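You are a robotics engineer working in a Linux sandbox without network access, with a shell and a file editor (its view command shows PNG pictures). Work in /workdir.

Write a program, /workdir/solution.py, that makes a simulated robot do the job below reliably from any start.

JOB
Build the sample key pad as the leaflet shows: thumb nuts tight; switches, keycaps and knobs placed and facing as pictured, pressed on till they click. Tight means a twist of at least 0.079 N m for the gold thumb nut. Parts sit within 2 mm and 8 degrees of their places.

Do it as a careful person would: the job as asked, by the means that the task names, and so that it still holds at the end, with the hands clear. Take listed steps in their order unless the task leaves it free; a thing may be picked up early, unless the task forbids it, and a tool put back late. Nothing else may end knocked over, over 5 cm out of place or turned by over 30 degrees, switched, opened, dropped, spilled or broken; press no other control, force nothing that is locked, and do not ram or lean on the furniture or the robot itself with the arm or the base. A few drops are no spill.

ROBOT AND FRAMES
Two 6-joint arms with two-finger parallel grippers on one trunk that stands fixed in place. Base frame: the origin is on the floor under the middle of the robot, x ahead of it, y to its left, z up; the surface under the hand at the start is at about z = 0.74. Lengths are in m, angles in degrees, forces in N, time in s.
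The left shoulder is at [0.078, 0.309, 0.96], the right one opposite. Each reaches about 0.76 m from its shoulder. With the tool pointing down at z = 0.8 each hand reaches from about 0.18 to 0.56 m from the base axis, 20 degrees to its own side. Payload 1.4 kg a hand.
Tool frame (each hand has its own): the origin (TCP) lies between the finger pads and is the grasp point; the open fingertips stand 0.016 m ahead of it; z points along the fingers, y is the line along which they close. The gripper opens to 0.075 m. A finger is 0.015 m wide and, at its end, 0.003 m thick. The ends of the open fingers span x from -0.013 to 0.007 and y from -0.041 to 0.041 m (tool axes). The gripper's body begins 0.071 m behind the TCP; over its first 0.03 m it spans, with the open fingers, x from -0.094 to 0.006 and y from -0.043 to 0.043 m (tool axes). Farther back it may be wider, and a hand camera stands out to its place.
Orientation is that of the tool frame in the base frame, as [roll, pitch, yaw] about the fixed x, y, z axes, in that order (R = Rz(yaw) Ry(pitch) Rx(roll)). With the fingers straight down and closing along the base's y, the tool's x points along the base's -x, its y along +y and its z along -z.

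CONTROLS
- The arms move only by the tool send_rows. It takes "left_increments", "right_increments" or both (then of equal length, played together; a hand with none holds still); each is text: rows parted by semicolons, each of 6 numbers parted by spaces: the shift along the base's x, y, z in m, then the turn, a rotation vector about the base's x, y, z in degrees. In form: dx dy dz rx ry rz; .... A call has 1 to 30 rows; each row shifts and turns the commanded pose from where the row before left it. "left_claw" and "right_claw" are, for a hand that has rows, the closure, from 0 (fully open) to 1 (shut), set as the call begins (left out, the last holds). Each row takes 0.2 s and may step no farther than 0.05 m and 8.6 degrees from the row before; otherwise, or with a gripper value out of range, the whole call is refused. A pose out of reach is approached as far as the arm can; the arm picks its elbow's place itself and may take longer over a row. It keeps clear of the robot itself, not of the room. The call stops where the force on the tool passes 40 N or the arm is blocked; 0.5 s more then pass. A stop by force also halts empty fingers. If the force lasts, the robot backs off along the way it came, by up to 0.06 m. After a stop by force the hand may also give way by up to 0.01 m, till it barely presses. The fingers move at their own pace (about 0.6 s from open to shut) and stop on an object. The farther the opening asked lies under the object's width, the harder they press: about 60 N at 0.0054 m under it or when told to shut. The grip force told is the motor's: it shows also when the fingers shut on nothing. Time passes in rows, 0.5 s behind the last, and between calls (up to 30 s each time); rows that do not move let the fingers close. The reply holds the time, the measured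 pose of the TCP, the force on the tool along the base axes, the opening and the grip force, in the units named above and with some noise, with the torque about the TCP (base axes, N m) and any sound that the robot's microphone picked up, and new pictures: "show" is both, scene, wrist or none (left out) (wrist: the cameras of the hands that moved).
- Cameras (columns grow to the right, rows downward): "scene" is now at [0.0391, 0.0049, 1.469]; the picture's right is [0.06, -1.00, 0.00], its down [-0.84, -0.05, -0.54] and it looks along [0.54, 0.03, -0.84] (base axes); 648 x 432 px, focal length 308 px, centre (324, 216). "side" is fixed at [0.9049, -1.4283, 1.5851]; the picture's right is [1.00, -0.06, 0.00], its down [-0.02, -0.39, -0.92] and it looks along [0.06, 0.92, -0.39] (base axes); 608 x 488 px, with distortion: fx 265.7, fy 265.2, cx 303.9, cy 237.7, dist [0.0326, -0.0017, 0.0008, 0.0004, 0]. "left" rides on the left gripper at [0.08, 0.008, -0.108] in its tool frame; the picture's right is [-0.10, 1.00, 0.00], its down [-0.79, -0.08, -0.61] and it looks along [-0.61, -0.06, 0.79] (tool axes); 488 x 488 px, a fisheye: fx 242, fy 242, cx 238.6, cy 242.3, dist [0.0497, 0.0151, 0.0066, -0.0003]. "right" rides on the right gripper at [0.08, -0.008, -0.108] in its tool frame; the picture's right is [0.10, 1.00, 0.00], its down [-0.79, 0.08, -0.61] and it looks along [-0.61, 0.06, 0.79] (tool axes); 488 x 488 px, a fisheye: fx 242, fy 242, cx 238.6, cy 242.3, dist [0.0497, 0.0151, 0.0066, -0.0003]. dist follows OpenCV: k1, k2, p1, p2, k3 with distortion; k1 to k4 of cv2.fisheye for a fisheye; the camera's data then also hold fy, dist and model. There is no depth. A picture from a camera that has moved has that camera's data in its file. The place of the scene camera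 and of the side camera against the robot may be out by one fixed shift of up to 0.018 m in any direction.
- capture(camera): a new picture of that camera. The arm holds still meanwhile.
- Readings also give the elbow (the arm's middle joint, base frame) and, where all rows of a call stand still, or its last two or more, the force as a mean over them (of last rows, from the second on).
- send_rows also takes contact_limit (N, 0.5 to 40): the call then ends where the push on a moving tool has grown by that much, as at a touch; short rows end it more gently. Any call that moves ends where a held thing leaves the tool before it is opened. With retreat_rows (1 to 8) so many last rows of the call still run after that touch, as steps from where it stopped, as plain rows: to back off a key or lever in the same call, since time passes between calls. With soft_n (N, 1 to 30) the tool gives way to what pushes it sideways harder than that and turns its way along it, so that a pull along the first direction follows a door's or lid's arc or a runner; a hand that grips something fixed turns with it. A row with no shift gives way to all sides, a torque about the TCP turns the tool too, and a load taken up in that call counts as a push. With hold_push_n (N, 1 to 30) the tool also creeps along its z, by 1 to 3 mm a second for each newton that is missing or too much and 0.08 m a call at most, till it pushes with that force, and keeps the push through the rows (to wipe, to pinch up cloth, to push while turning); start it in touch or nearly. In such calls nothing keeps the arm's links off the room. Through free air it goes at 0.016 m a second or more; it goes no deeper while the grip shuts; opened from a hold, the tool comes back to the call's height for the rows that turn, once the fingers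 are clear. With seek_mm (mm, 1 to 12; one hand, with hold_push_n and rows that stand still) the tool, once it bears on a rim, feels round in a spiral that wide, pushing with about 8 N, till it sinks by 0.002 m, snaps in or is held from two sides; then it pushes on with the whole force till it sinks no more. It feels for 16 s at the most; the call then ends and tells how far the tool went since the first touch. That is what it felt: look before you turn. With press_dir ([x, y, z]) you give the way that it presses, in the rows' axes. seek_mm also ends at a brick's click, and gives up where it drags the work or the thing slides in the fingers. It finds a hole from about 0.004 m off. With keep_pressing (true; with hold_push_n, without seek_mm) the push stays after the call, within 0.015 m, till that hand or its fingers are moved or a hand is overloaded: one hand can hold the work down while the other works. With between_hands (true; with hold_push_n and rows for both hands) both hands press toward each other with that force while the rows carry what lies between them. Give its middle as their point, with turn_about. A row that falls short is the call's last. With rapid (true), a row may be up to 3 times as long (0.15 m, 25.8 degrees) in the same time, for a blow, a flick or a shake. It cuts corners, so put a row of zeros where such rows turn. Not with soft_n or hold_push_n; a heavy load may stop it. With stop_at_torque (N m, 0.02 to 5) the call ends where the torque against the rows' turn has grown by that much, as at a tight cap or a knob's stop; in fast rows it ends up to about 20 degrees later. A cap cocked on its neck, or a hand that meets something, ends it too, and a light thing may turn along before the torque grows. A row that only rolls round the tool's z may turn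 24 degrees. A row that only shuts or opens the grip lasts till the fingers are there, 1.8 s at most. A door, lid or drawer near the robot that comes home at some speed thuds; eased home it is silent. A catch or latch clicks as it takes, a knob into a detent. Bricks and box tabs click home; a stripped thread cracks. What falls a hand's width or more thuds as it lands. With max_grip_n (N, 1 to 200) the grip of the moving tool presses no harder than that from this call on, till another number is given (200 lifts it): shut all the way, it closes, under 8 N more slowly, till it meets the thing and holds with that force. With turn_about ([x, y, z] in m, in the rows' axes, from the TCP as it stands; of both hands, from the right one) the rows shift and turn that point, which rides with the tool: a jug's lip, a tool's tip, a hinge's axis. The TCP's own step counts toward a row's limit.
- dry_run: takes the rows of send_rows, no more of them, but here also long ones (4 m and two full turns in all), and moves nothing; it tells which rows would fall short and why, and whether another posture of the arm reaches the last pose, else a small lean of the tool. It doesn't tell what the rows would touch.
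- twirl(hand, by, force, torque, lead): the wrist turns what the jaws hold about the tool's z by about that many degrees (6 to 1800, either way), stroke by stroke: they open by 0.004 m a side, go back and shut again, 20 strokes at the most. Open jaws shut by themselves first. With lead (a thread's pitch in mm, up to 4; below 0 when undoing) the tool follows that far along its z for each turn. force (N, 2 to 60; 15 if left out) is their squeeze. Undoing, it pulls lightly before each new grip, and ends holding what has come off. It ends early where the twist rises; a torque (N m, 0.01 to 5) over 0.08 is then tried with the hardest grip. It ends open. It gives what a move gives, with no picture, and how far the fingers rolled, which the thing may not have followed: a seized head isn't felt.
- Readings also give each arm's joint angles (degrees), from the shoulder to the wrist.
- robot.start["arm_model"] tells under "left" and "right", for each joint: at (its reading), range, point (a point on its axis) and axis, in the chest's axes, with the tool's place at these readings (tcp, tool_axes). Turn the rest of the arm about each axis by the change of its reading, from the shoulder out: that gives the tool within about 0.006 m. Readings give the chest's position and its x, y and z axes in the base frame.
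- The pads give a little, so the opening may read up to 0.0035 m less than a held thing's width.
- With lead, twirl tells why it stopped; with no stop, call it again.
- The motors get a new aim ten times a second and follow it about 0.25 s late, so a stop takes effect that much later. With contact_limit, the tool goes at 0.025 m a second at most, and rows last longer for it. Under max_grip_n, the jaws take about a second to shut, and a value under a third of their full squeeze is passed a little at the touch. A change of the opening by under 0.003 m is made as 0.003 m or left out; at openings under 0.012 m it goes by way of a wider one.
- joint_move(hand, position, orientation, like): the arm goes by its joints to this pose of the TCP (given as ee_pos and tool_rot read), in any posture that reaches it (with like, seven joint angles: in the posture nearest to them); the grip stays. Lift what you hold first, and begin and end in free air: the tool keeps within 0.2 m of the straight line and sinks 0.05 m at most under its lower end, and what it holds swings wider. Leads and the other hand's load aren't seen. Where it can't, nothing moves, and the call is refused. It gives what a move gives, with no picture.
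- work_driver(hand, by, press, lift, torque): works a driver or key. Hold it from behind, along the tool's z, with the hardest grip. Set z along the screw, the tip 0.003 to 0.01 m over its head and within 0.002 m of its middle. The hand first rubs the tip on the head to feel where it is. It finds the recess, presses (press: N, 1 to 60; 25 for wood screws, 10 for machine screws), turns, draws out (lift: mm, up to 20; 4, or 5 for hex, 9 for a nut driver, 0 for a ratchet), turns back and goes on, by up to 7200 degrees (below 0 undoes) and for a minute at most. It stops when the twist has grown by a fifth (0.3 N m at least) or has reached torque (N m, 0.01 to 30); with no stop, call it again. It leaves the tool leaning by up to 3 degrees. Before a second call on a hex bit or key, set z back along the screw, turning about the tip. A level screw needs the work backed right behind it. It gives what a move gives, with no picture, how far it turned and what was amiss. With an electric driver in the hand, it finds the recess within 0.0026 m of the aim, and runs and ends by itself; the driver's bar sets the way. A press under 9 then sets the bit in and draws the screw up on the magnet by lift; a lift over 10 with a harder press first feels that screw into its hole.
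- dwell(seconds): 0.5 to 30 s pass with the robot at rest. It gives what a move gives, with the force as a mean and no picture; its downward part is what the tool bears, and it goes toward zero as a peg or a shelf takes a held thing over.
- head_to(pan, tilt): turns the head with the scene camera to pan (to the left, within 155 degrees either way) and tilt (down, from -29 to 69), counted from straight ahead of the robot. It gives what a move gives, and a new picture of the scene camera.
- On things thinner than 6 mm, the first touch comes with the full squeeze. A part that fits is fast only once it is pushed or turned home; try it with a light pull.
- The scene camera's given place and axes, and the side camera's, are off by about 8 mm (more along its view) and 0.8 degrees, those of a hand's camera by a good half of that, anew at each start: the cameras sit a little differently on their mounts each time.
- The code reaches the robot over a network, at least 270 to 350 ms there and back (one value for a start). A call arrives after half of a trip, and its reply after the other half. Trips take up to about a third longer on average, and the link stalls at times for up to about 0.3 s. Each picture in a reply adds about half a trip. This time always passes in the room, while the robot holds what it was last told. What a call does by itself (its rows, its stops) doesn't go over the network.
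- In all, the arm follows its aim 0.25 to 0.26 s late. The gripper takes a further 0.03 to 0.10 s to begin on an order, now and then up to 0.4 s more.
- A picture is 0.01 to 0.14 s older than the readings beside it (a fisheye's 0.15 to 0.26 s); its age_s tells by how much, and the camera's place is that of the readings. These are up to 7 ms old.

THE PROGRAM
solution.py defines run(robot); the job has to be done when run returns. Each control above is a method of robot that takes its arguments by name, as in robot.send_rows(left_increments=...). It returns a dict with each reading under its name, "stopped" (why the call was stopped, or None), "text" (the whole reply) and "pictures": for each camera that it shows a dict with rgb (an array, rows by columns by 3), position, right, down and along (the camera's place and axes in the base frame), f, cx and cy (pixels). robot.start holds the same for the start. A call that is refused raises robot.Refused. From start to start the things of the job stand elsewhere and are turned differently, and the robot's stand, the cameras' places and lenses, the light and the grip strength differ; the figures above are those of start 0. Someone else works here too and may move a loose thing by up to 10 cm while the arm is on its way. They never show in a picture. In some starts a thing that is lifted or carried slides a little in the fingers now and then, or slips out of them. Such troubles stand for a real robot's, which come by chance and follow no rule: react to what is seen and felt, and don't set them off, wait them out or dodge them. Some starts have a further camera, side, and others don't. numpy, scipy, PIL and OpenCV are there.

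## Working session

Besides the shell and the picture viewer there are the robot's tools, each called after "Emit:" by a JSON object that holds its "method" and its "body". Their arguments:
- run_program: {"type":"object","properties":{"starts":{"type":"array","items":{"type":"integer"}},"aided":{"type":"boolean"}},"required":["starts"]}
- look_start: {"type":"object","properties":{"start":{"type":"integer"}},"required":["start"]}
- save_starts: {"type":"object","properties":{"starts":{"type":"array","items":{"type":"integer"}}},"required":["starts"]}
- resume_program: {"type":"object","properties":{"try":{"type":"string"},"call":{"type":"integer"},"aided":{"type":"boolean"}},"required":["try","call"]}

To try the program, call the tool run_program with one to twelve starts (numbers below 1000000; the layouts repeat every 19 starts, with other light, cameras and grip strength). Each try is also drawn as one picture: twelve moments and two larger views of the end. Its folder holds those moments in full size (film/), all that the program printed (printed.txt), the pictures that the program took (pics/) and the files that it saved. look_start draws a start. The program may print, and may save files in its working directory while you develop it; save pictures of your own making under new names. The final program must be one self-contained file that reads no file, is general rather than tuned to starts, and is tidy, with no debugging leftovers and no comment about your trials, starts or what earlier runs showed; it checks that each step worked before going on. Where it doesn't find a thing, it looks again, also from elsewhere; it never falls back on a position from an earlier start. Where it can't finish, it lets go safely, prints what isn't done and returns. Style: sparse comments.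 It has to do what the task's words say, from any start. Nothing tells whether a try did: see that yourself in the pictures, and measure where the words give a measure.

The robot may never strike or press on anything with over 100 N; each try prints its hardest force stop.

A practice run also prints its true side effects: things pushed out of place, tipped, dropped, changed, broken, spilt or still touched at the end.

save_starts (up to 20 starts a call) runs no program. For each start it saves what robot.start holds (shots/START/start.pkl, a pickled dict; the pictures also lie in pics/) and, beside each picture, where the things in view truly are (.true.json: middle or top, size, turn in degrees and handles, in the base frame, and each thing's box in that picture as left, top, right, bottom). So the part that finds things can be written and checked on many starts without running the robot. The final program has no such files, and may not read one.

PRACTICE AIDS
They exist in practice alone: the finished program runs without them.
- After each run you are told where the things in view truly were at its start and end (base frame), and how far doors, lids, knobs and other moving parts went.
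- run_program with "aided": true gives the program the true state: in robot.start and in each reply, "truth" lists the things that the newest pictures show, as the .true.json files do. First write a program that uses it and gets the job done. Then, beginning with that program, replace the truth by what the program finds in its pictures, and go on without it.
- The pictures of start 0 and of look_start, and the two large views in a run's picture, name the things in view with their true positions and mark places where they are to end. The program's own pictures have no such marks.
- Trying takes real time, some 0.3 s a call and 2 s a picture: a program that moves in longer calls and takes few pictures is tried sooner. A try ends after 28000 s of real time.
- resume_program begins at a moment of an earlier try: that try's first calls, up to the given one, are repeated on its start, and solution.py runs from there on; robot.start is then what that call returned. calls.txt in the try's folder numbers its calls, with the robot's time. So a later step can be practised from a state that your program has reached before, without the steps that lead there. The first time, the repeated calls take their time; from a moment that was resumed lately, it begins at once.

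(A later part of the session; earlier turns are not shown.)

Emit:
{"method": "run_program", "body": {"starts": [240,241,242,243,244,245,246,247,248,249,250,251]}}

```text
start 240: the program ran to its end; ended at 1206 s after 562 calls; force stops 0; side effects: none; picture: runs/059_start240/film.png
truly, at the start (base frame, m): key pad base middle [0.378, 0.059, 0.755], turned 46.0 degrees; key pad board middle [0.389, 0.292, 0.752], turned -90.0 degrees; switch plate middle [0.503, 0.262, 0.755], turned -97.0 degrees; gold thumb nut middle [0.596, 0.16, 0.747], turned 173.0 degrees; plain silver knob middle [0.517, -0.237, 0.748], turned -66.0 degrees; gold thumb nut middle [0.618, -0.241, 0.747], turned -166.0 degrees; plain silver knob middle [0.479, -0.06, 0.748], turned 107.0 degrees; red key switch middle [0.538, 0.057, 0.748], turned 9.0 degrees; brown key switch middle [0.664, -0.22, 0.748], turned -95.0 degrees; blue key switch middle [0.348, -0.247, 0.748], turned -175.0 degrees; yellow key switch middle [0.571, -0.312, 0.748], turned -121.0 degrees; white back keycap middle [0.288, -0.12, 0.745], turned -137.0 degrees; green play keycap middle [0.599, -0.204, 0.745], turned -100.0 degrees; orange pause keycap middle [0.367, -0.105, 0.745], turned 165.0 degrees; grey skip keycap middle [0.274, -0.259, 0.745], turned 127.0 degrees; battery cover middle [0.445, -0.715, 0.82], turned -90.0 degrees
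truly, at the end (base frame, m): key pad base middle [0.315, 0.003, 0.755], turned -90.0 degrees; key pad board middle [0.315, 0.003, 0.766], turned -90.0 degrees; switch plate middle [0.315, 0.003, 0.76], turned -90.0 degrees; gold thumb nut middle [0.315, 0.088, 0.77], turned -152.0 degrees; plain silver knob middle [0.315, -0.053, 0.773], turned -69.0 degrees; gold thumb nut middle [0.315, -0.082, 0.77], turned -92.0 degrees; plain silver knob middle [0.315, -0.025, 0.773], turned 68.0 degrees; red key switch middle [0.315, 0.061, 0.766], turned 0.0 degrees; brown key switch middle [0.315, 0.042, 0.766], turned -90.0 degrees; blue key switch middle [0.315, 0.023, 0.766], turned -89.0 degrees; yellow key switch middle [0.315, 0.004, 0.766], turned -180.0 degrees; white back keycap middle [0.315, 0.061, 0.775], turned -90.0 degrees; green play keycap middle [0.315, 0.042, 0.775], turned -91.0 degrees; orange pause keycap middle [0.315, 0.023, 0.775], turned -89.0 degrees; grey skip keycap middle [0.315, 0.004, 0.775], turned -90.0 degrees; battery cover middle [0.445, -0.715, 0.82], turned -90.0 degrees
Trouble: the left arm was stopped on its way

start 241: the program ran to its end; ended at 1198 s after 550 calls; force stops 0; side effects: none; picture: runs/059_start241/film.png
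truly, at the start (base frame, m): key pad base middle [0.397, 0.143, 0.755], turned -177.0 degrees; key pad board middle [0.407, 0.389, 0.753], turned -139.0 degrees; switch plate middle [0.53, 0.31, 0.758], turned -90.0 degrees; gold thumb nut middle [0.486, -0.049, 0.747], turned 120.0 degrees; plain silver knob middle [0.461, -0.258, 0.748], turned 8.0 degrees; gold thumb nut middle [0.534, 0.095, 0.747], turned -128.0 degrees; plain silver knob middle [0.604, 0.001, 0.748], turned -37.0 degrees; red key switch middle [0.625, 0.096, 0.748], turned 57.0 degrees; brown key switch middle [0.478, 0.074, 0.748], turned 77.0 degrees; blue key switch middle [0.394, -0.272, 0.748], turned -165.0 degrees; yellow key switch middle [0.506, -0.151, 0.748], turned -128.0 degrees; white back keycap middle [0.56, -0.233, 0.745], turned -123.0 degrees; green play keycap middle [0.495, -0.099, 0.745], turned -50.0 degrees; orange pause keycap middle [0.559, -0.094, 0.745], turned 8.0 degrees; grey skip keycap middle [0.627, -0.151, 0.745], turned -61.0 degrees
truly, at the end (base frame, m): key pad base middle [0.308, 0.007, 0.755], turned 91.0 degrees; key pad board middle [0.308, 0.007, 0.766], turned 91.0 degrees; switch plate middle [0.308, 0.006, 0.76], turned 91.0 degrees; gold thumb nut middle [0.309, -0.078, 0.77], turned 133.0 degrees; plain silver knob middle [0.307, 0.063, 0.773], turned 102.0 degrees; gold thumb nut middle [0.307, 0.092, 0.77], turned 172.0 degrees; plain silver knob middle [0.308, 0.035, 0.773], turned -5.0 degrees; red key switch middle [0.308, -0.052, 0.766], turned 0.0 degrees; brown key switch middle [0.308, -0.033, 0.766], turned 91.0 degrees; blue key switch middle [0.308, -0.014, 0.766], turned -180.0 degrees; yellow key switch middle [0.308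, 0.005, 0.766], turned 1.0 degrees; white back keycap middle [0.308, -0.052, 0.775], turned 91.0 degrees; green play keycap middle [0.308, -0.033, 0.775], turned 91.0 degrees; orange pause keycap middle [0.308, -0.014, 0.775], turned 90.0 degrees; grey skip keycap middle [0.308, 0.005, 0.775], turned 91.0 degrees; battery cover middle [0.445, -0.665, 0.82], turned -90.0 degrees
Trouble: the left arm was stopped on its way

start 242: the program ran to its end; ended at 1257 s after 586 calls; force stops 0; side effects: none; picture: runs/059_start242/film.png
truly, at the start (base frame, m): key pad base middle [0.593, 0.207, 0.755], turned 99.0 degrees; key pad board middle [0.336, 0.285, 0.75], turned 92.0 degrees; switch plate middle [0.49, 0.439, 0.746], turned -89.0 degrees; gold thumb nut middle [0.531, 0.178, 0.747], turned 84.0 degrees; plain silver knob middle [0.573, -0.056, 0.748], turned -16.0 degrees; gold thumb nut middle [0.515, -0.076, 0.747], turned -107.0 degrees; plain silver knob middle [0.495, 0.276, 0.748], turned 179.0 degrees; red key switch middle [0.585, 0.058, 0.748], turned -159.0 degrees; brown key switch middle [0.379, -0.014, 0.748], turned -79.0 degrees; blue key switch middle [0.306, 0.161, 0.748], turned 7.0 degrees; yellow key switch middle [0.424, 0.295, 0.748], turned -22.0 degrees; white back keycap middle [0.429, 0.203, 0.745], turned -143.0 degrees; green play keycap middle [0.3, 0.0, 0.745], turned 118.0 degrees; orange pause keycap middle [0.504, 0.312, 0.745], turned 86.0 degrees; grey skip keycap middle [0.5, 0.075, 0.745], turned -160.0 degrees; battery cover middle [0.445, -0.515, 0.82], turned -90.0 degrees
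truly, at the end (base frame, m): key pad base middle [0.323, -0.001, 0.755], turned -91.0 degrees; key pad board middle [0.322, 0.0, 0.766], turned -92.0 degrees; switch plate middle [0.323, 0.0, 0.76], turned -92.0 degrees; gold thumb nut middle [0.325, 0.084, 0.77], turned 74.0 degrees; plain silver knob middle [0.322, -0.028, 0.773], turned -153.0 degrees; gold thumb nut middle [0.321, -0.086, 0.77], turned -93.0 degrees; plain silver knob middle [0.321, -0.056, 0.773], turned 163.0 degrees; yellow key switch middle [0.323, 0.001, 0.766], turned 178.0 degrees; white back keycap middle [0.324, 0.058, 0.775], turned -92.0 degrees; green play keycap middle [0.324, 0.039, 0.775], turned -93.0 degrees; orange pause keycap middle [0.323, 0.02, 0.775], turned -92.0 degrees; grey skip keycap middle [0.323, 0.001, 0.775], turned -93.0 degrees; battery cover middle [0.445, -0.515, 0.82], turned -90.0 degrees; red thumb nut middle [0.445, -0.572, 0.842], turned -90.0 degrees; small backup supply middle [0.445, -0.545, 0.791], turned -90.0 degrees; corroded grey battery middle [0.56, -0.31, 0.766], turned -90.0 degrees
Trouble: the right arm was stopped on its way
Trouble: the left arm was stopped on its way

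start 243: the program ran to its end; ended at 1320 s after 609 calls; force stops 0; side effects: none; picture: runs/059_start243/film.png
truly, at the start (base frame, m): key pad base middle [0.48, 0.035, 0.755], turned -90.0 degrees; key pad board middle [0.353, 0.051, 0.75], turned -86.0 degrees; switch plate middle [0.498, 0.27, 0.753], turned -89.0 degrees; gold thumb nut middle [0.604, 0.081, 0.747], turned 94.0 degrees; plain silver knob middle [0.548, -0.137, 0.748], turned -4.0 degrees; gold thumb nut middle [0.253, -0.211, 0.747], turned 141.0 degrees; plain silver knob middle [0.5, -0.226, 0.748], turned -9.0 degrees; red key switch middle [0.567, -0.352, 0.748], turned 100.0 degrees; brown key switch middle [0.294, 0.057, 0.748], turned 110.0 degrees; blue key switch middle [0.466, -0.159, 0.748], turned -19.0 degrees; yellow key switch middle [0.597, -0.228, 0.748], turned -96.0 degrees; white back keycap middle [0.586, 0.036, 0.745], turned -116.0 degrees; green play keycap middle [0.428, -0.029, 0.745], turned 22.0 degrees; orange pause keycap middle [0.419, 0.09, 0.745], turned 137.0 degrees; grey skip keycap middle [0.629, -0.005, 0.745], turned -140.0 degrees; corroded grey battery middle [0.56, -0.51, 0.766], turned -90.0 degrees
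truly, at the end (base frame, m): key pad base middle [0.333, -0.006, 0.755], turned -101.0 degrees; key pad board middle [0.333, -0.006, 0.766], turned -101.0 degrees; switch plate middle [0.333, -0.006, 0.76], turned -101.0 degrees; gold thumb nut middle [0.349, 0.077, 0.77], turned 143.0 degrees; plain silver knob middle [0.327, -0.034, 0.773], turned 152.0 degrees; gold thumb nut middle [0.317, -0.09, 0.77], turned -77.0 degrees; plain silver knob middle [0.322, -0.061, 0.773], turned 51.0 degrees; blue key switch middle [0.337, 0.014, 0.766], turned 78.0 degrees; white back keycap middle [0.344, 0.051, 0.775], turned -101.0 degrees; green play keycap middle [0.34, 0.032, 0.775], turned -101.0 degrees; orange pause keycap middle [0.337, 0.014, 0.775], turned 79.0 degrees; grey skip keycap middle [0.333, -0.005, 0.775], turned -101.0 degrees; corroded grey battery middle [0.56, -0.51, 0.766], turned -90.0 degrees; battery cover middle [0.445, -0.715, 0.82], turned -90.0 degrees; red thumb nut middle [0.445, -0.772, 0.842], turned -90.0 degrees; small backup supply middle [0.445, -0.745, 0.791], turned -90.0 degrees

start 244: the program ran to its end; ended at 1134 s after 525 calls; force stops 0; side effects: none; picture: runs/059_start244/film.png
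truly, at the start (base frame, m): key pad base middle [0.318, 0.028, 0.755], turned -74.0 degrees; key pad board middle [0.381, 0.377, 0.76], turned 36.0 degrees; switch plate middle [0.53, 0.36, 0.758], turned -90.0 degrees; gold thumb nut middle [0.539, 0.147, 0.747], turned 29.0 degrees; plain silver knob middle [0.439, 0.085, 0.748], turned -115.0 degrees; gold thumb nut middle [0.466, 0.163, 0.747], turned -123.0 degrees; red key switch middle [0.48, 0.037, 0.748], turned 175.0 degrees; brown key switch middle [0.561, -0.092, 0.748], turned -39.0 degrees; blue key switch middle [0.506, -0.167, 0.748], turned -148.0 degrees; yellow key switch middle [0.334, 0.231, 0.748], turned -109.0 degrees; white back keycap middle [0.71, -0.06, 0.745], turned 137.0 degrees; green play keycap middle [0.582, -0.004, 0.745], turned -47.0 degrees; grey skip keycap middle [0.436, -0.211, 0.745], turned -133.0 degrees
truly, at the end (base frame, m): key pad base middle [0.323, 0.003, 0.755], turned -90.0 degrees; key pad board middle [0.323, 0.003, 0.766], turned -90.0 degrees; switch plate middle [0.323, 0.004, 0.76], turned -90.0 degrees; gold thumb nut middle [0.323, -0.082, 0.77], turned -12.0 degrees; plain silver knob middle [0.323, -0.025, 0.773], turned 159.0 degrees; gold thumb nut middle [0.323, 0.088, 0.77], turned -84.0 degrees; plain silver knob middle [0.323, -0.053, 0.773], turned -106.0 degrees; yellow key switch middle [0.323, 0.005, 0.766], turned 180.0 degrees; white back keycap middle [0.323, 0.062, 0.775], turned -91.0 degrees; green play keycap middle [0.323, 0.043, 0.775], turned -89.0 degrees; orange pause keycap middle [0.323, 0.024, 0.775], turned -91.0 degrees; grey skip keycap middle [0.323, 0.005, 0.775], turned -90.0 degrees; battery cover middle [0.445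, -0.615, 0.82], turned -90.0 degrees; red thumb nut middle [0.445, -0.672, 0.842], turned -90.0 degrees; small backup supply middle [0.445, -0.645, 0.791], turned -90.0 degrees; corroded grey battery middle [0.56, -0.41, 0.766], turned -90.0 degrees

start 245: the program ran to its end; ended at 1437 s after 678 calls; force stops 0; side effects: none; picture: runs/059_start245/film.png
truly, at the start (base frame, m): key pad base middle [0.41, 0.171, 0.755], turned 77.0 degrees; key pad board middle [0.656, 0.364, 0.75], turned -82.0 degrees; switch plate middle [0.558, 0.298, 0.756], turned -89.0 degrees; gold thumb nut middle [0.367, 0.022, 0.747], turned -169.0 degrees; plain silver knob middle [0.537, -0.315, 0.748], turned -76.0 degrees; gold thumb nut middle [0.618, 0.14, 0.747], turned -107.0 degrees; plain silver knob middle [0.628, 0.052, 0.748], turned -100.0 degrees; red key switch middle [0.484, 0.099, 0.748], turned 5.0 degrees; brown key switch middle [0.542, 0.094, 0.748], turned 57.0 degrees; blue key switch middle [0.326, 0.094, 0.748], turned 65.0 degrees; yellow key switch middle [0.583, 0.082, 0.748], turned 167.0 degrees; white back keycap middle [0.308, 0.002, 0.745], turned -83.0 degrees; green play keycap middle [0.37, -0.076, 0.745], turned -26.0 degrees; orange pause keycap middle [0.501, -0.007, 0.745], turned -62.0 degrees; grey skip keycap middle [0.676, -0.258, 0.745], turned -34.0 degrees; battery cover middle [0.495, -0.665, 0.82], turned -90.0 degrees
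truly, at the end (base frame, m): key pad base middle [0.375, 0.054, 0.755], turned -91.0 degrees; key pad board middle [0.375, 0.054, 0.766], turned -91.0 degrees; switch plate middle [0.375, 0.055, 0.76], turned -91.0 degrees; gold thumb nut middle [0.377, 0.139, 0.77], turned -123.0 degrees; plain silver knob middle [0.373, -0.002, 0.773], turned -22.0 degrees; gold thumb nut middle [0.373, -0.031, 0.77], turned -74.0 degrees; plain silver knob middle [0.374, 0.026, 0.773], turned 158.0 degrees; yellow key switch middle [0.375, 0.055, 0.766], turned -1.0 degrees; white back keycap middle [0.376, 0.113, 0.775], turned -92.0 degrees; green play keycap middle [0.376, 0.093, 0.775], turned -92.0 degrees; orange pause keycap middle [0.375, 0.074, 0.775], turned 88.0 degrees; grey skip keycap middle [0.375, 0.055, 0.775], turned -92.0 degrees; battery cover middle [0.495, -0.665, 0.82], turned -90.0 degrees; red thumb nut middle [0.495, -0.722, 0.842], turned -90.0 degrees; corroded grey battery middle [0.61, -0.46, 0.766], turned -90.0 degrees; small backup supply middle [0.495, -0.695, 0.791], turned -90.0 degrees

start 246: the program ran to its end; ended at 1201 s after 566 calls; force stops 0; side effects: none; picture: runs/059_start246/film.png
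truly, at the start (base frame, m): key pad base middle [0.305, 0.241, 0.755], turned -46.0 degrees; key pad board middle [0.342, 0.038, 0.75], turned -152.0 degrees; switch plate middle [0.488, 0.266, 0.752], turned -86.0 degrees; gold thumb nut middle [0.489, 0.076, 0.747], turned -26.0 degrees; plain silver knob middle [0.373, -0.119, 0.748], turned -146.0 degrees; gold thumb nut middle [0.289, -0.073, 0.747], turned 110.0 degrees; plain silver knob middle [0.293, -0.219, 0.748], turned 144.0 degrees; red key switch middle [0.496, -0.021, 0.748], turned -132.0 degrees; brown key switch middle [0.628, -0.161, 0.748], turned 176.0 degrees; blue key switch middle [0.541, -0.22, 0.748], turned -1.0 degrees; yellow key switch middle [0.465, -0.056, 0.748], turned -75.0 degrees; white back keycap middle [0.583, -0.17, 0.745], turned -106.0 degrees; green play keycap middle [0.619, -0.254, 0.745], turned -42.0 degrees; orange pause keycap middle [0.368, -0.229, 0.745], turned 167.0 degrees; grey skip keycap middle [0.553, -0.297, 0.745], turned -142.0 degrees; corroded grey battery middle [0.56, -0.51, 0.766], turned -90.0 degrees
truly, at the end (base frame, m): key pad base middle [0.321, -0.008, 0.755], turned -76.0 degrees; key pad board middle [0.321, -0.008, 0.766], turned -76.0 degrees; switch plate middle [0.32, -0.007, 0.76], turned -76.0 degrees; gold thumb nut middle [0.342, -0.09, 0.77], turned -8.0 degrees; plain silver knob middle [0.327, -0.035, 0.773], turned 21.0 degrees; gold thumb nut middle [0.3, 0.075, 0.77], turned 155.0 degrees; plain silver knob middle [0.334, -0.062, 0.773], turned -135.0 degrees; red key switch middle [0.306, 0.049, 0.766], turned -167.0 degrees; brown key switch middle [0.311, 0.031, 0.766], turned -76.0 degrees; blue key switch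 middle [0.316, 0.012, 0.766], turned 14.0 degrees; yellow key switch middle [0.32, -0.006, 0.766], turned -75.0 degrees; white back keycap middle [0.306, 0.049, 0.775], turned -75.0 degrees; green play keycap middle [0.311, 0.031, 0.775], turned -75.0 degrees; orange pause keycap middle [0.316, 0.012, 0.775], turned -75.0 degrees; grey skip keycap middle [0.32, -0.006, 0.775], turned -75.0 degrees; corroded grey battery middle [0.56, -0.51, 0.766], turned -90.0 degrees
Trouble: the left arm was stopped on its way
Trouble: the left arm was stopped on its way

start 247: the program ran to its end; ended at 1262 s after 570 calls; force stops 0; side effects: none; picture: runs/059_start247/film.png
truly, at the start (base frame, m): key pad base middle [0.454, 0.014, 0.755], turned -9.0 degrees; key pad board middle [0.417, 0.297, 0.752], turned -115.0 degrees; switch plate middle [0.582, 0.289, 0.758], turned -89.0 degrees; gold thumb nut middle [0.418, -0.159, 0.747], turned 106.0 degrees; plain silver knob middle [0.54, -0.168, 0.748], turned -33.0 degrees; gold thumb nut middle [0.605, -0.203, 0.747], turned -24.0 degrees; plain silver knob middle [0.396, -0.222, 0.748], turned -45.0 degrees; red key switch middle [0.69, -0.264, 0.748], turned -80.0 degrees; brown key switch middle [0.584, -0.06, 0.748], turned 172.0 degrees; blue key switch middle [0.351, -0.207, 0.748], turned 69.0 degrees; yellow key switch middle [0.682, -0.153, 0.748], turned 113.0 degrees; white back keycap middle [0.667, 0.056, 0.745], turned 68.0 degrees; green play keycap middle [0.518, 0.192, 0.745], turned -55.0 degrees; orange pause keycap middle [0.607, 0.101, 0.745], turned -157.0 degrees; grey skip keycap middle [0.485, -0.274, 0.745], turned 59.0 degrees; battery cover middle [0.495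, -0.665, 0.82], turned -90.0 degrees
truly, at the end (base frame, m): key pad base middle [0.299, -0.005, 0.755], turned -89.0 degrees; key pad board middle [0.299, -0.005, 0.766], turned -89.0 degrees; switch plate middle [0.299, -0.004, 0.76], turned -89.0 degrees; gold thumb nut middle [0.298, 0.08, 0.77], turned -127.0 degrees; plain silver knob middle [0.299, -0.061, 0.773], turned 128.0 degrees; gold thumb nut middle [0.3, -0.09, 0.77], turned 98.0 degrees; plain silver knob middle [0.299, -0.033, 0.773], turned 54.0 degrees; blue key switch middle [0.298, 0.015, 0.766], turned 90.0 degrees; yellow key switch middle [0.299, -0.004, 0.766], turned 1.0 degrees; white back keycap middle [0.298, 0.054, 0.775], turned -90.0 degrees; green play keycap middle [0.298, 0.035, 0.775], turned -91.0 degrees; orange pause keycap middle [0.298, 0.015, 0.775], turned 90.0 degrees; grey skip keycap middle [0.299, -0.004, 0.775], turned -89.0 degrees; battery cover middle [0.495, -0.665, 0.82], turned -90.0 degrees; red thumb nut middle [0.495, -0.722, 0.842], turned -90.0 degrees; corroded grey battery middle [0.61, -0.46, 0.766], turned -90.0 degrees

start 248: the program ran to its end; ended at 1073 s after 484 calls; force stops 0; side effects: none; picture: runs/059_start248/film.png
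truly, at the start (base frame, m): key pad base middle [0.376, 0.066, 0.755], turned -3.0 degrees; key pad board middle [0.398, 0.402, 0.753], turned 88.0 degrees; switch plate middle [0.488, 0.346, 0.746], turned -92.0 degrees; gold thumb nut middle [0.504, 0.207, 0.747], turned 48.0 degrees; plain silver knob middle [0.533, -0.024, 0.748], turned -116.0 degrees; gold thumb nut middle [0.559, -0.092, 0.747], turned 26.0 degrees; plain silver knob middle [0.339, -0.196, 0.748], turned 109.0 degrees; red key switch middle [0.585, -0.186, 0.748], turned -145.0 degrees; brown key switch middle [0.573, 0.1, 0.748], turned -84.0 degrees; blue key switch middle [0.533, 0.132, 0.748], turned 81.0 degrees; yellow key switch middle [0.444, 0.183, 0.748], turned 158.0 degrees; white back keycap middle [0.268, -0.198, 0.745], turned 121.0 degrees; green play keycap middle [0.405, 0.253, 0.745], turned 6.0 degrees; orange pause keycap middle [0.382, 0.195, 0.745], turned 136.0 degrees; grey skip keycap middle [0.36, -0.009, 0.745], turned -54.0 degrees; corroded grey battery middle [0.56, -0.41, 0.766], turned -90.0 degrees
truly, at the end (base frame, m): key pad base middle [0.322, -0.002, 0.755], turned -92.0 degrees; key pad board middle [0.322, -0.002, 0.766], turned -92.0 degrees; switch plate middle [0.322, -0.001, 0.76], turned -92.0 degrees; gold thumb nut middle [0.325, 0.083, 0.77], turned 83.0 degrees; plain silver knob middle [0.32, -0.058, 0.773], turned 61.0 degrees; gold thumb nut middle [0.319, -0.087, 0.77], turned -128.0 degrees; plain silver knob middle [0.321, -0.03, 0.773], turned -169.0 degrees; yellow key switch middle [0.322, 0.0, 0.766], turned 88.0 degrees; white back keycap middle [0.324, 0.057, 0.775], turned -92.0 degrees; green play keycap middle [0.323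, 0.038, 0.775], turned -93.0 degrees; orange pause keycap middle [0.322, 0.019, 0.775], turned 88.0 degrees; grey skip keycap middle [0.322, 0.0, 0.775], turned -93.0 degrees; battery cover middle [0.445, -0.615, 0.82], turned -90.0 degrees; red thumb nut middle [0.445, -0.672, 0.842], turned -90.0 degrees; small backup supply middle [0.445, -0.645, 0.791], turned -90.0 degrees; corroded grey battery middle [0.56, -0.41, 0.766], turned -90.0 degrees
Trouble: the right arm cannot reach there

start 249: the program ran to its end; ended at 1293 s after 598 calls; force stops 0; side effects: none; picture: runs/059_start249/film.png
truly, at the start (base frame, m): key pad base middle [0.49, 0.041, 0.755], turned -95.0 degrees; key pad board middle [0.358, 0.063, 0.755], turned 120.0 degrees; switch plate middle [0.533, 0.252, 0.758], turned -93.0 degrees; gold thumb nut middle [0.465, 0.166, 0.747], turned 81.0 degrees; plain silver knob middle [0.233, -0.081, 0.748], turned 71.0 degrees; gold thumb nut middle [0.551, 0.016, 0.747], turned 142.0 degrees; plain silver knob middle [0.582, -0.036, 0.748], turned 60.0 degrees; red key switch middle [0.56, -0.141, 0.748], turned 76.0 degrees; brown key switch middle [0.283, -0.228, 0.748], turned 21.0 degrees; blue key switch middle [0.254, -0.137, 0.748], turned 173.0 degrees; yellow key switch middle [0.569, -0.241, 0.748], turned -118.0 degrees; white back keycap middle [0.378, 0.091, 0.745], turned 129.0 degrees; green play keycap middle [0.325, -0.115, 0.745], turned -11.0 degrees; orange pause keycap middle [0.575, 0.085, 0.745], turned -74.0 degrees; grey skip keycap middle [0.411, 0.034, 0.745], turned 71.0 degrees
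truly, at the end (base frame, m): key pad base middle [0.323, 0.01, 0.755], turned -86.0 degrees; key pad board middle [0.323, 0.01, 0.766], turned -86.0 degrees; switch plate middle [0.323, 0.011, 0.76], turned -86.0 degrees; gold thumb nut middle [0.317, 0.095, 0.77], turned -149.0 degrees; plain silver knob middle [0.325, -0.018, 0.773], turned -12.0 degrees; gold thumb nut middle [0.33, -0.075, 0.77], turned 159.0 degrees; plain silver knob middle [0.327, -0.046, 0.773], turned 153.0 degrees; red key switch middle [0.319, 0.069, 0.766], turned -176.0 degrees; brown key switch middle [0.32, 0.05, 0.766], turned 4.0 degrees; blue key switch middle [0.322, 0.031, 0.766], turned -86.0 degrees; yellow key switch middle [0.323, 0.012, 0.766], turned -86.0 degrees; white back keycap middle [0.319, 0.069, 0.775], turned -86.0 degrees; green play keycap middle [0.32, 0.05, 0.775], turned -85.0 degrees; orange pause keycap middle [0.322, 0.031, 0.775], turned 94.0 degrees; grey skip keycap middle [0.323, 0.012, 0.775], turned -87.0 degrees; corroded grey battery middle [0.56, -0.51, 0.766], turned -90.0 degrees

start 250: the program ran to its end; ended at 1383 s after 653 calls; force stops 0; side effects: none; picture: runs/059_start250/film.png
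truly, at the start (base frame, m): key pad base middle [0.475, 0.131, 0.755], turned -82.0 degrees; key pad board middle [0.347, 0.288, 0.75], turned -68.0 degrees; switch plate middle [0.516, 0.35, 0.758], turned -92.0 degrees; gold thumb nut middle [0.397, 0.109, 0.747], turned -91.0 degrees; plain silver knob middle [0.571, -0.11, 0.748], turned 73.0 degrees; gold thumb nut middle [0.572, -0.049, 0.747], turned 154.0 degrees; red key switch middle [0.26, -0.146, 0.748], turned -67.0 degrees; brown key switch middle [0.301, -0.062, 0.748], turned -121.0 degrees; blue key switch middle [0.603, 0.044, 0.748], turned -10.0 degrees; yellow key switch middle [0.395, -0.219, 0.748], turned -109.0 degrees; white back keycap middle [0.332, 0.152, 0.745], turned 46.0 degrees; green play keycap middle [0.285, 0.0, 0.745], turned -143.0 degrees; orange pause keycap middle [0.543, 0.004, 0.745], turned 100.0 degrees; grey skip keycap middle [0.305, 0.097, 0.745], turned -178.0 degrees; corroded grey battery middle [0.56, -0.41, 0.766], turned -90.0 degrees; leaflet middle [0.784, 0.234, 0.873], turned -78.0 degrees
truly, at the end (base frame, m): key pad base middle [0.353, -0.011, 0.755], turned -96.0 degrees; key pad board middle [0.353, -0.011, 0.766], turned -96.0 degrees; switch plate middle [0.353, -0.01, 0.76], turned -96.0 degrees; gold thumb nut middle [0.362, 0.074, 0.77], turned -42.0 degrees; plain silver knob middle [0.35, -0.039, 0.773], turned 24.0 degrees; gold thumb nut middle [0.344, -0.095, 0.77], turned 139.0 degrees; plain silver knob middle [0.347, -0.066, 0.773], turned 97.0 degrees; yellow key switch middle [0.354, -0.01, 0.766], turned -96.0 degrees; white back keycap middle [0.36, 0.047, 0.775], turned -96.0 degrees; green play keycap middle [0.358,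 0.028, 0.775], turned -97.0 degrees; orange pause keycap middle [0.356, 0.009, 0.775], turned -96.0 degrees; grey skip keycap middle [0.354, -0.01, 0.775], turned -97.0 degrees; battery cover middle [0.445, -0.615, 0.82], turned -90.0 degrees; red thumb nut middle [0.445, -0.672, 0.842], turned -90.0 degrees; small backup supply middle [0.445, -0.645, 0.791], turned -90.0 degrees; corroded grey battery middle [0.56, -0.41, 0.766], turned -90.0 degrees
Not done: the grey cap has not clicked

start 251: the program ran to its end; ended at 1248 s after 566 calls; force stops 0; side effects: none; picture: runs/059_start251/film.png
truly, at the start (base frame, m): key pad base middle [0.48, 0.135, 0.755], turned -90.0 degrees; key pad board middle [0.394, 0.345, 0.753], turned 26.0 degrees; switch plate middle [0.53, 0.36, 0.758], turned -90.0 degrees; gold thumb nut middle [0.601, -0.184, 0.747], turned 32.0 degrees; plain silver knob middle [0.6, 0.168, 0.748], turned -76.0 degrees; gold thumb nut middle [0.34, 0.165, 0.747], turned -59.0 degrees; plain silver knob middle [0.488, -0.144, 0.748], turned 105.0 degrees; red key switch middle [0.508, -0.014, 0.748], turned -140.0 degrees; brown key switch middle [0.394, 0.168, 0.748], turned -75.0 degrees; blue key switch middle [0.406, -0.008, 0.752], turned -12.0 degrees; yellow key switch middle [0.534, 0.23, 0.748], turned -142.0 degrees; white back keycap middle [0.34, 0.117, 0.745], turned 156.0 degrees; green play keycap middle [0.363, 0.043, 0.745], turned -159.0 degrees; orange pause keycap middle [0.616, -0.048, 0.745], turned -33.0 degrees; grey skip keycap middle [0.625, -0.147, 0.745], turned 170.0 degrees; corroded grey battery middle [0.56, -0.41, 0.766], turned -90.0 degrees
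truly, at the end (base frame, m): key pad base middle [0.312, -0.012, 0.755], turned -91.0 degrees; key pad board middle [0.312, -0.013, 0.766], turned -91.0 degrees; switch plate middle [0.312, -0.012, 0.76], turned -91.0 degrees; gold thumb nut middle [0.311, -0.097, 0.77], turned 149.0 degrees; plain silver knob middle [0.311, -0.069, 0.773], turned -167.0 degrees; gold thumb nut middle [0.313, 0.073, 0.77], turned -40.0 degrees; plain silver knob middle [0.312, -0.041, 0.773], turned 124.0 degrees; yellow key switch middle [0.312, -0.011, 0.766], turned 89.0 degrees; white back keycap middle [0.312, 0.046, 0.775], turned -90.0 degrees; green play keycap middle [0.312, 0.027, 0.775], turned -91.0 degrees; orange pause keycap middle [0.312, 0.008, 0.775], turned -89.0 degrees; grey skip keycap middle [0.312, -0.011, 0.775], turned -89.0 degrees; battery cover middle [0.445, -0.615, 0.82], turned -90.0 degrees; red thumb nut middle [0.445, -0.672, 0.842], turned -90.0 degrees; small backup supply middle [0.445, -0.645, 0.791], turned -90.0 degrees; corroded grey battery middle [0.56, -0.41, 0.766], turned -90.0 degrees
Trouble: the left arm was stopped on its way
```

```bash
cd /workdir; cp solution.py final_059.py; cp -r src src_059; ls runs/059_start250; cat runs/059_start250/printed.txt; wc -l runs/059_start250/calls.txt; tail -120 runs/059_start250/calls.txt | cut -c1-220; cat src/i_job.py
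```

```text
calls.txt
film
film.png
pics
printed.txt
solution.py
Not done: the grey cap has not clicked
653 runs/059_start250/calls.txt
534 1141.4 s send_rows
535 1143.4 s send_rows
536 1145.6 s send_rows
537 1147.6 s send_rows
538 1149.6 s send_rows
539 1151.3 s send_rows
540 1152.7 s send_rows
541 1154.0 s send_rows
542 1156.2 s send_rows
543 1158.3 s send_rows
544 1160.4 s send_rows
545 1162.5 s send_rows
546 1164.5 s send_rows
547 1166.5 s send_rows
548 1168.1 s send_rows
549 1169.5 s send_rows
550 1170.8 s send_rows
551 1173.1 s send_rows
552 1175.1 s send_rows
553 1177.2 s send_rows
554 1179.2 s send_rows
555 1181.2 s send_rows
556 1183.3 s send_rows
557 1184.8 s send_rows
558 1187.3 s send_rows
559 1188.5 s send_rows
560 1191.0 s send_rows
561 1193.1 s send_rows
562 1195.1 s send_rows
563 1197.1 s send_rows
564 1199.2 s send_rows
565 1201.2 s send_rows
566 1202.7 s send_rows
567 1204.4 s send_rows
568 1205.6 s send_rows
569 1207.8 s send_rows
570 1209.8 s send_rows
571 1211.8 s send_rows
572 1213.9 s send_rows
573 1215.9 s send_rows
574 1218.0 s send_rows
575 1219.6 s send_rows
576 1221.5 s send_rows
577 1222.7 s send_rows
578 1225.0 s send_rows
579 1227.0 s send_rows
580 1229.1 s send_rows
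581 1231.1 s send_rows
582 1233.2 s send_rows
583 1235.2 s send_rows
584 1236.9 s send_rows
585 1237.2 s capture
586 1239.5 s send_rows
587 1239.9 s capture
588 1240.3 s capture
589 1248.2 s send_rows
590 1255.1 s send_rows
591 1256.6 s send_rows
592 1256.9 s capture
593 1260.0 s send_rows
594 1260.3 s capture
595 1261.8 s send_rows
596 1263.5 s send_rows
597 1263.8 s capture
598 1268.0 s send_rows
599 1268.3 s capture
600 1271.9 s send_rows
601 1272.2 s capture
602 1276.0 s send_rows
603 1278.0 s send_rows
604 1278.4 s capture
605 1282.1 s send_rows
606 1284.1 s send_rows
607 1286.2 s send_rows
608 1288.3 s send_rows
609 1290.4 s send_rows
610 1291.6 s send_rows
611 1293.4 s send_rows
612 1300.4 s send_rows
613 1305.7 s send_rows
614 1306.0 s capture
615 1309.2 s send_rows
616 1309.6 s capture
617 1312.5 s send_rows
618 1312.8 s capture
619 1315.6 s send_rows
620 1315.9 s capture
621 1317.4 s send_rows
622 1319.3 s send_rows
623 1319.6 s capture
624 1323.9 s send_rows
625 1324.2 s capture
626 1326.9 s send_rows
627 1328.2 s send_rows
628 1329.6 s send_rows
629 1331.4 s send_rows
630 1331.8 s capture
631 1336.7 s send_rows
632 1337.0 s capture
633 1340.2 s send_rows
634 1340.5 s capture
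635 1343.4 s send_rows
636 1343.7 s capture
637 1346.4 s send_rows
638 1346.8 s capture
639 1348.2 s send_rows
640 1349.9 s send_rows
641 1350.2 s capture
642 1356.6 s send_rows
643 1356.9 s capture
644 1360.3 s send_rows
645 1360.6 s capture
646 1364.3 s send_rows
647 1366.3 s send_rows
648 1368.4 s send_rows
649 1370.4 s send_rows
650 1372.5 s send_rows
651 1374.3 s send_rows
652 1376.2 s send_rows
653 1382.8 s send_rows


# ---------------------------------------------------------------- building the key pad

# In mm: the heights on the base at which a part sits home and at which it meets the rim of its place,
# how far off it is set on that rim to feel its height, and how near it has to be to go in.
Mate = namedtuple('Mate', 'home rim aside play')
MATES = dict(board=Mate(RAILS, STUD_TOP, 0, .9), plate=Mate(RAILS + BOARD_THICK, STUD_TOP, 0, .9),
             nut=Mate(PLATE_TOP, STUD_TOP, 4.5, .9), switch=Mate(18.6, PLATE_TOP, 4, .9),
             cap=Mate(30, 33.3, 5, 1.2), knob=Mate(24.6, 36, 5.5, .8))
DOUBT = 3.6  # mm by which a picture may misjudge a height
BENT = np.radians(38)  # an elbow straighter than this is too vague for fitting parts
SWING, STROKES = 104, 11
TIGHT, WRIST_FRICTION = .079, .065  # N m


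class Hole:
    """Where a hole may still be, as a cloud of guesses of its shift and turn, thinned out by each miss."""

    def __init__(self, play, lever):
        self.scale = np.array([1, 1, np.radians(lever)]) / play
        self.guesses = np.random.default_rng(0).standard_t(5, (500, 3)) * [.9, .8, .5 if lever > 20 else 0]
        self.guesses[0], self.weights = 0, np.ones(500)

    def near(self, offsets):
        return np.exp(-.5 * (((self.guesses - offsets[..., None, :]) * self.scale) ** 2).sum(-1))

    def likeliest(self):
        return self.guesses[np.argmax(self.near(self.guesses) @ self.weights)]

    def not_at(self, where):
        self.weights *= 1 - .85 * self.near(where)


class Job(Handler):
    def __init__(self, robot):
        super().__init__(robot)
        self.home, self.misjudged = None, 0
        self.flaws, self.buttons, self.snapped = [], {}, 0
        self.steps = [('base', None, 0), ('board', None, 0), ('plate', None, 0)] + \
            [('nut', 'gold', x) for x in STUDS] + [('switch', c, x) for c, x in zip(SWITCHES, KEYS)] + \
            [('cap', c, x) for c, x in zip(CAPS, KEYS)] + [('knob', 'silver', x) for x in SHAFTS]

    @property
    def clicks(self):
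        return sum(arm.clicks for arm in self.arms)

    @property
    def clicked(self):
        """Whether the part at hand has snapped home, and whatever popped off meanwhile has too."""
        return self.clicks > self.snapped

    def build(self):
        while self.steps:
            for attempt in range(8):
                try:
                    self.recover()
                    for arm in self.arms[len(self.ready):1 if self.home is None and attempt < 3 else 2]:
                        self.get_bearings(arm)
                    self.step(*self.steps[0])
                    break
                except Exception as trouble:
                    self.report(trouble)
            else:
                return
            self.steps.pop(0)

    def report(self, trouble):
        print('Trouble:', trouble)

    def step(self, kind, colour, x):
        if kind == 'base':
            return self.place_base()
        if self.base.T is None or not close(self.home, self.base.T, 25, 15):
            self.place_base()
        seat = pose([x * MM, 0, MATES[kind].home * MM])
        spare = [t for t in self.long + self.small if (t.kind, t.colour) == (kind, colour) and t.seat is None]
        thing = min(spare, key=lambda t: 9 if t.T is None else apart(t.place, carry(self.base.T, seat[:3, 3])))
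        arm, seat = self.fetch(thing, self.goal_finder(thing, seat))
        self.misjudged, self.snapped = 0, max(self.snapped, self.clicks)
        if thing.long:
            self.thread(arm, seat)
            askew = self.misfit(arm, thing, seat)
            if askew is not None:
                thing.rests(askew)
                raise Stuck('the %s does not sit right' % thing.name)
        elif kind == 'nut':
            self.screw_on(arm, seat)
        else:
            self.press_on(arm, seat)
        thing.seat, self.base.shape = seat, Shape().add(self.base.shape).add(thing.shape, seat)

    def site(self):
        """The best place for the base within reach of both hands, and the things that lie in its way."""
        self.heights()
        room, things, best = room_map(self.tops > 0), self.lying_about(self.base), []
        for x, y, yaw in product(np.arange(.315, .37, .01), np.arange(-.05, .065, .01), range(-20, 21, 5)):
            T = pose([x, y, TABLE], rz(yaw - 90))
            outline = carry(T, self.base.outline)
            blockers = [t for t in things if apart(t.place, (x, y)) < .25
                        and (np.abs(carry(inv(T) @ t.T, t.outline)[:, :2]) < [.109, .041]).all(1).any()]
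            cost = 700 * np.hypot(1.5 * (x - .32), y) + .8 * abs(yaw) + sum(100 if t.long else 30 for t in blockers)
            if outline[:, 0].min() > .282:
                best.append((cost + 2e4 * max(0, .012 - room[cells(outline)].min()), T, blockers))
        return min(best, key=lambda b: b[0])[1:]

    def place_base(self):
        if self.base.T is None:
            self.search(self.base)
        views = None
        for _ in range(14):
            site, blockers = self.site()
            self.reserved = footprint(carry(site, self.base.corners), .02)
            if blockers:
                self.fetch(min(blockers, key=lambda t: not t.long))
            elif views is None:
                points = carry(site, [[-.045, 0, 0], [.045, 0, 0]])
                views = [v for p, swing in zip(points, (-40, 40)) for v in self.look(self.spotter(p), p, swing, 0, .21)]
                self.census(views, self.reserved)
            else:
                break
        else:
            raise Stuck('cannot clear a place for the base')

        def goal_for(arm, G):
            return next((T for T in (site, site @ pose(R=rz(180)))
                         if all(arm.reaches(lifted(T @ G, dz)) is not None for dz in (0, .03))), None)
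        self.put(*self.fetch(self.base, goal_for))
        if apart(self.base.place, site[:3, 3]) > .015:
            raise Stuck('the base is not where it was put')
        self.home = self.base.T

    def goal_finder(self, thing, seat):
        """A function that gives the seat, turned if the part allows, to which an arm can bring it with a grip."""
        seats, known = [seat @ pose(R=rz(a)) for a in range(0, 360, max(thing.symmetry, 15))], {}

        def suits(arm, S):
            P = self.base.T @ S
            if thing.kind == 'nut':
                bearing = arm.bearing(P[:3, 3])
                if abs(wrap(yaw_of(P) + 180 - bearing - SWING)) > 7.6:
                    return False
                poses = [pose(P[:3, 3], facing(bearing + a)) for a in np.linspace(-SWING, SWING, 9)]
            elif thing.long or abs(S[0, 1]) < .1:
                poses = [P]
            else:
                return False
            key = arm, tuple(P.round(2).ravel())
            if key not in known:
                postures = (arm.reaches(T, 4) for T in poses + [lifted(P, .03)])
                known[key] = all(q is not None and q[2] > BENT for q in postures) and \
                    (not thing.long or self.beside(arm, P, 4))
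            return known[key]

        def goal_for(arm, G):
            if G[2, 2] > -(.8 if thing.long else .99):
                return None
            return next((S for S in seats if suits(arm, S @ G)), None)
        return goal_for

    def beside(self, arm, P, margin):
        """Tool poses within reach, raised and to either side of P, from which a long part does not hide the base."""
        poses = [pose(self.base.T[:3, :3] @ [0, y, .026]) @ P for y in (-.045, .045)]
        return [T for T in poses if arm.reaches(T, margin) is not None]

    def see_pad(self, view, blockers, prior=None):
        """A fit of the base with all that is on it, or None."""
        T, sigma = (upright(self.base.T), spread(3, .3, 1.5, 1.5)) if prior is None else (prior, spread(1, .2, .7, .05))
        sigma[3] /= 6  # so narrow a thing shows little of its roll
        fit = view.locate(self.base.shape, inv(view.eye) @ T, sigma, view.hand + blockers)
        return fit if fit.quality > .38 else None

    def sight(self, arm, seat, rim=None):
        """Where the seat is, from a picture that also shows the part in the hand.

        A part that rests on a rim of known height (mm) tells by how much the pictures misjudge heights.
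        """
        kind = arm.held.kind
        for _ in range(4):
            view = arm.snap()
            blockers = self.see_held(view)
            fit = self.see_pad(view, blockers)
            if fit:
                last, self.base.T = self.base.T, view.eye @ fit.T
                if close(last, self.base.T, 4, 2):
                    break
        else:
            self.search(self.base, self.base.place)
            raise Stuck('the base has been moved')
        seen = self.landing(arm, self.base.T @ seat)[1]
        if rim is not None and abs(rim - seen) < DOUBT:
            self.misjudged = seen - rim
        if self.misjudged:
            ray = carry(self.base.T, seat[:3, 3]) - view.eye[:3, 3]
            felt = pose(ray / ray[2] * self.misjudged * MM) @ self.base.T
            fit = self.see_pad(view, blockers, felt) or Fit(inv(view.eye) @ felt)
        layer = dict(nut=self.base, knob=self.board).get(kind, self.plate)
        T = fit.T
        if self.plate.seat is not None:
            at = np.eye(4) if layer is self.base else layer.seat
            others = [s for t in self.long + self.small if t is not layer and t.seat is not None
                      for s in moved(t.shape.solids, T @ t.seat)]
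            fit = view.refine(SHAPES[layer.kind], T @ at, T @ at, spread(.5, .02, .3, .02), view.hand + blockers + others)
            T = fit.T @ inv(at) if fit.quality > .4 else T
        target = view.eye @ T @ seat
        return lifted(target, (self.landing(arm, target)[1] - seen + self.misjudged) * MM)

    def run_up(self, arm, T):
        """Tool poses that bring the part down to T rolling, so that the sideways joints come to rest alike each time."""
        roll = turn(rz(arm.bearing(T[:3, 3]))[:, 0] * np.radians(2))
        return pose(T[:3, 3] + .005 * UP, roll @ T[:3, :3]) @ inv(arm.hold), T @ inv(arm.hold)

    def peck(self, arm, target, shift, rim, depth=11):
        """Come down on the target, shifted (mm, mm, degrees). Returns how far off it the part stops, and how high."""
        T = target @ pose([shift[0] * MM, shift[1] * MM, rim * MM], rz(shift[2]))
        P, now = T @ inv(arm.hold), arm.tool()
        arm.go(lifted(now, max(0, P[2, 3] + .006 - now[2, 3])), *self.run_up(arm, lifted(T, .004)),
               lifted(P, -depth * MM), step=.0035)
        if arm.dropped() and not self.clicked:
            raise Stuck('the %s slipped out' % arm.held.name)
        return self.landing(arm, target)

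    def landing(self, arm, target):
        d = offset(target, arm.tool() @ arm.hold)
        return np.r_[d[:2] / MM, np.degrees(d[5])], d[2] / MM

    def thread(self, arm, seat):
        """Lower the board or the plate over both studs."""
        mate = MATES[arm.held.kind]
        rim, hole, bias = mate.rim - mate.home, Hole(mate.play, STUDS[1]), np.zeros(3)
        for attempt in range(16):
            if attempt % 8 == 0:
                P = self.base.T @ seat @ inv(arm.hold)
                sides = self.beside(arm, P, 1) or [lifted(P, .026)]
                side = min(sides, key=lambda T: T[:3, 0] @ T[:3, 3]) @ arm.hold
                arm.go(lifted(arm.tool(), .015 * bool(attempt)), step=.008)
                self.travel(arm, lifted(side, .005) @ inv(arm.hold))
                arm.go(*self.run_up(arm, side), step=.0035)
                target = self.sight(arm, seat)
                arm.go(target @ pose([0, 0, (rim + 12) * MM]) @ inv(arm.hold), step=.01)
            aim = hole.likeliest()
            landed, height = self.peck(arm, target, aim + bias, rim, 7)
            if height < rim - 2.5:
                arm.go(lifted(arm.tool(), -(min(height, 9) + 8) * MM), step=.004)
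                self.see_held(arm.snap())
                if np.abs(carry(inv(target) @ arm.tool() @ arm.hold, np.outer(STUDS, [MM, 0, 0]))[:, 2]).max() < .005:
                    return self.let_go(arm)
            hole.not_at(landed)
            bias += .5 * (aim - landed).clip(-2, 2)
        raise Stuck('the %s does not go over the studs' % arm.held.name)

    def entries(self, arm, seat):
        """Feel for the seat with a small part. Yields the seat's pose each time that the part has sunk in or clicked."""
        kind = arm.held.kind
        mate, axes = MATES[kind], inv(seat)[:3, :3]
        rim, hole, bias = mate.rim - mate.home, Hole(mate.play, 0), np.zeros(3)
        shy = axes[:, 0] * (kind == 'cap')  # away from the cap before it
        self.travel(arm, self.base.T @ seat @ pose([0, 0, (rim + 14) * MM]) @ inv(arm.hold))
        target, level = self.sight(arm, seat), False
        for attempt in range(20):
            aim = hole.likeliest() + .3 * shy if level else axes[:, 1] * mate.aside + 1.8 * shy
            landed, height = self.peck(arm, target, aim + bias, rim)
            if not self.clicked and height > rim - (2 if level else DOUBT):
                bias[:2] = (bias + (.5 if level else .3) * (aim - landed).clip(-2, 2))[:2].clip(-3, 3)
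                if kind != 'nut' and np.hypot(*landed[:2]) < 1.5 and height < rim + .5:
                    arm.press(target[:3, 3], 11)
                target = self.sight(arm, seat, None if level else rim)
                landed, height = self.landing(arm, target)
            if self.clicked or height < rim - 1.5:
                yield target
            elif height > rim + 2:
                bias += .6 * shy
            if level:
                hole.not_at(landed * [1, 1, 0])
            level = attempt % 8 < 7 and height < rim + 1.8 and (level or np.hypot(*landed[:2]) > 2.5)
        raise Stuck('the %s does not go in' % arm.held.name)

    def bear_down(self, arm, point, forces):
        for force in forces:
            if not self.clicked:
                arm.press(point, force)
                if arm.stopped:
                    break

    def press_on(self, arm, seat):
        """Press the part in with the grip and, if the fingertips meet the plate before it clicks, from above."""
        thing, mate, x = arm.held, MATES[arm.held.kind], seat[0, 3]
        for target in self.entries(arm, seat):
            self.bear_down(arm, target[:3, 3], (11, 18, 24))
            if self.clicked:
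                break
            arm.press(target[:3, 3], 5)
            landed, height = self.landing(arm, self.sight(arm, seat))
            if height < mate.rim - mate.home - 1.5 and np.hypot(*landed[:2]) < 2:
                break
        R, top = arm.tool()[:3, :3], carry(arm.tool() @ arm.hold, thing.corners[:, 2].max() * UP)
        self.buttons[x] = arm, inv(self.base.T) @ pose(top - R @ TIP, R)
        self.let_go(arm)
        for key in [x] + sorted(self.buttons, key=lambda key: abs(key - x)) + [x]:
            if not self.clicked:
                self.push(*self.buttons[key])
        if not self.clicked:
            if self.misfit(arm, thing, seat) is not None:
                self.search(thing, top * [1, 1, 0] + TABLE * UP)
                raise Stuck('the %s has come off' % thing.name)
            self.flaws.append('the %s has not clicked' % thing.name)
        self.snapped = self.clicks

    def push(self, arm, button):
        """Press on the top of a fitted part with shut fingers."""
        P = self.base.T @ button
        self.travel(arm, lifted(P, .014), 0)
        arm.jaws(0)
        arm.go(lifted(P, -.007), step=.0035)
        self.bear_down(arm, carry(P, TIP), (18, 24, 29, 33))
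        arm.relax()
        arm.go(lifted(P, .018), step=.008)

    def caught(self, arm, seat):
        """Whether the nut has taken the thread: under a light pull it stays down, or brings the pad up with it."""
        low = arm.tool()
        arm.go(lifted(low, .007), step=.004)
        if (arm.tool() - low)[2, 3] < .0035:
            return True
        arm.go(lifted(low, .016), step=.004)
        view, x = arm.snap(), seat[0, 3]
        raised = pose([-x, 0, 0], turn([0, -(arm.tool() - low)[2, 3] / (2 * x), 0])) @ pose([x, 0, 0])
        left, taken = (view.locate(self.base.shape, inv(view.eye) @ self.base.T @ T, spread(2, 1), view.hand).quality
                       for T in (np.eye(4), raised))
        return taken > max(left, .3)

    def screw_on(self, arm, seat):
        nut = arm.held
        for _ in self.entries(arm, seat):
            start = arm.tool()
            axis = (start @ arm.hold)[:3, 3]
            lead = wrap(yaw_of(start) + 180 - arm.bearing(axis))
            first, last = min(0, SWING - lead), -SWING - lead
            arm.spin(start, axis, 0, last, 3, 8)
            if self.caught(arm, seat):
                break
            self.travel(arm, lifted(start, .015))
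        arm.send([arm.solve(pose(axis, rz(last)) @ pose(-axis) @ start, arm.q)] * 2)
        start = start @ pose([(inv(start) @ [*axis, 1])[0] + .001, 0, 0])  # the nut in the middle of the pads
        arm.held = None
        for stroke in range(1, 3 * STROKES):
            arm.spin(start, axis, last, first, 0, 20, 2, claw=nut.opening + .002, rapid=True)
            turned = self.tighten(arm, start, axis, first) if stroke >= STROKES else first
            if turned is None:
                break
            arm.spin(start, axis, turned, last, 0, 16, 5, claw=0, max_grip_n=8, rapid=True)
            if arm.stopped or arm.width < .009:
                arm.jaws(nut.opening + .012)
                arm.go(pose(axis, rz(last)) @ pose(-axis) @ start, step=.004)
        else:
            self.flaws.append('a nut is not tight')
        arm.held = nut
        self.let_go(arm)

    def tighten(self, arm, start, axis, angle):
        """Turn the nut a little at a time with a hard grip. Returns None once it is tight, else the angle reached."""
        arm.jaws(0)
        twists = [0]
        for _ in range(10):
            arm.spin(start, axis, angle, angle - 4, 0, 2)
            angle -= 4
            twists.append(abs(arm.command[5] - arm.q[5]) * STIFFNESS[5] - WRIST_FRICTION)
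            if np.mean(twists[-2:]) > 2.5 * TIGHT:
                return None
        return None if np.mean(sorted(twists)[-2:]) > 2 * TIGHT else angle

    def misfit(self, arm, thing, seat):
        """None if the thing is seen to sit on its seat, else its likeliest pose."""
        whole = Shape().add(self.base.shape).add(thing.shape, seat)
        for attempt in range(3):
            view = next(iter(self.look(arm, self.base.place, 70 * (-1) ** attempt, 0, .2)), None) if attempt else None
            view = view or arm.snap()
            T = inv(view.eye) @ upright(self.base.T)
            T = view.locate(whole, T, spread(2, .3, 1, 1.5), view.hand).T @ seat
            sigma = spread(2, 2) if thing.long else spread(1, 2, 3, 1)
            fit = view.locate(thing.shape, T, sigma, view.hand + moved(self.base.shape.solids, T @ inv(seat)))
            score = fit.quality if thing.long else thing.judge(view, Fit(fit.T, count=fit.count, quality=fit.quality)) + .15
            if score > .5 and close(T, fit.T, 3.5, 2.5 if thing.long else 7):
                return None
        return view.eye @ fit.T

    def finish(self):
        """Leave nothing in the hands, and the hands clear."""
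        for tidy in (self.recover, self.recover, self.recover, lambda: [self.park(arm) for arm in self.arms]):
            try:
                tidy()
            except Exception as trouble:
                self.report(trouble)
```

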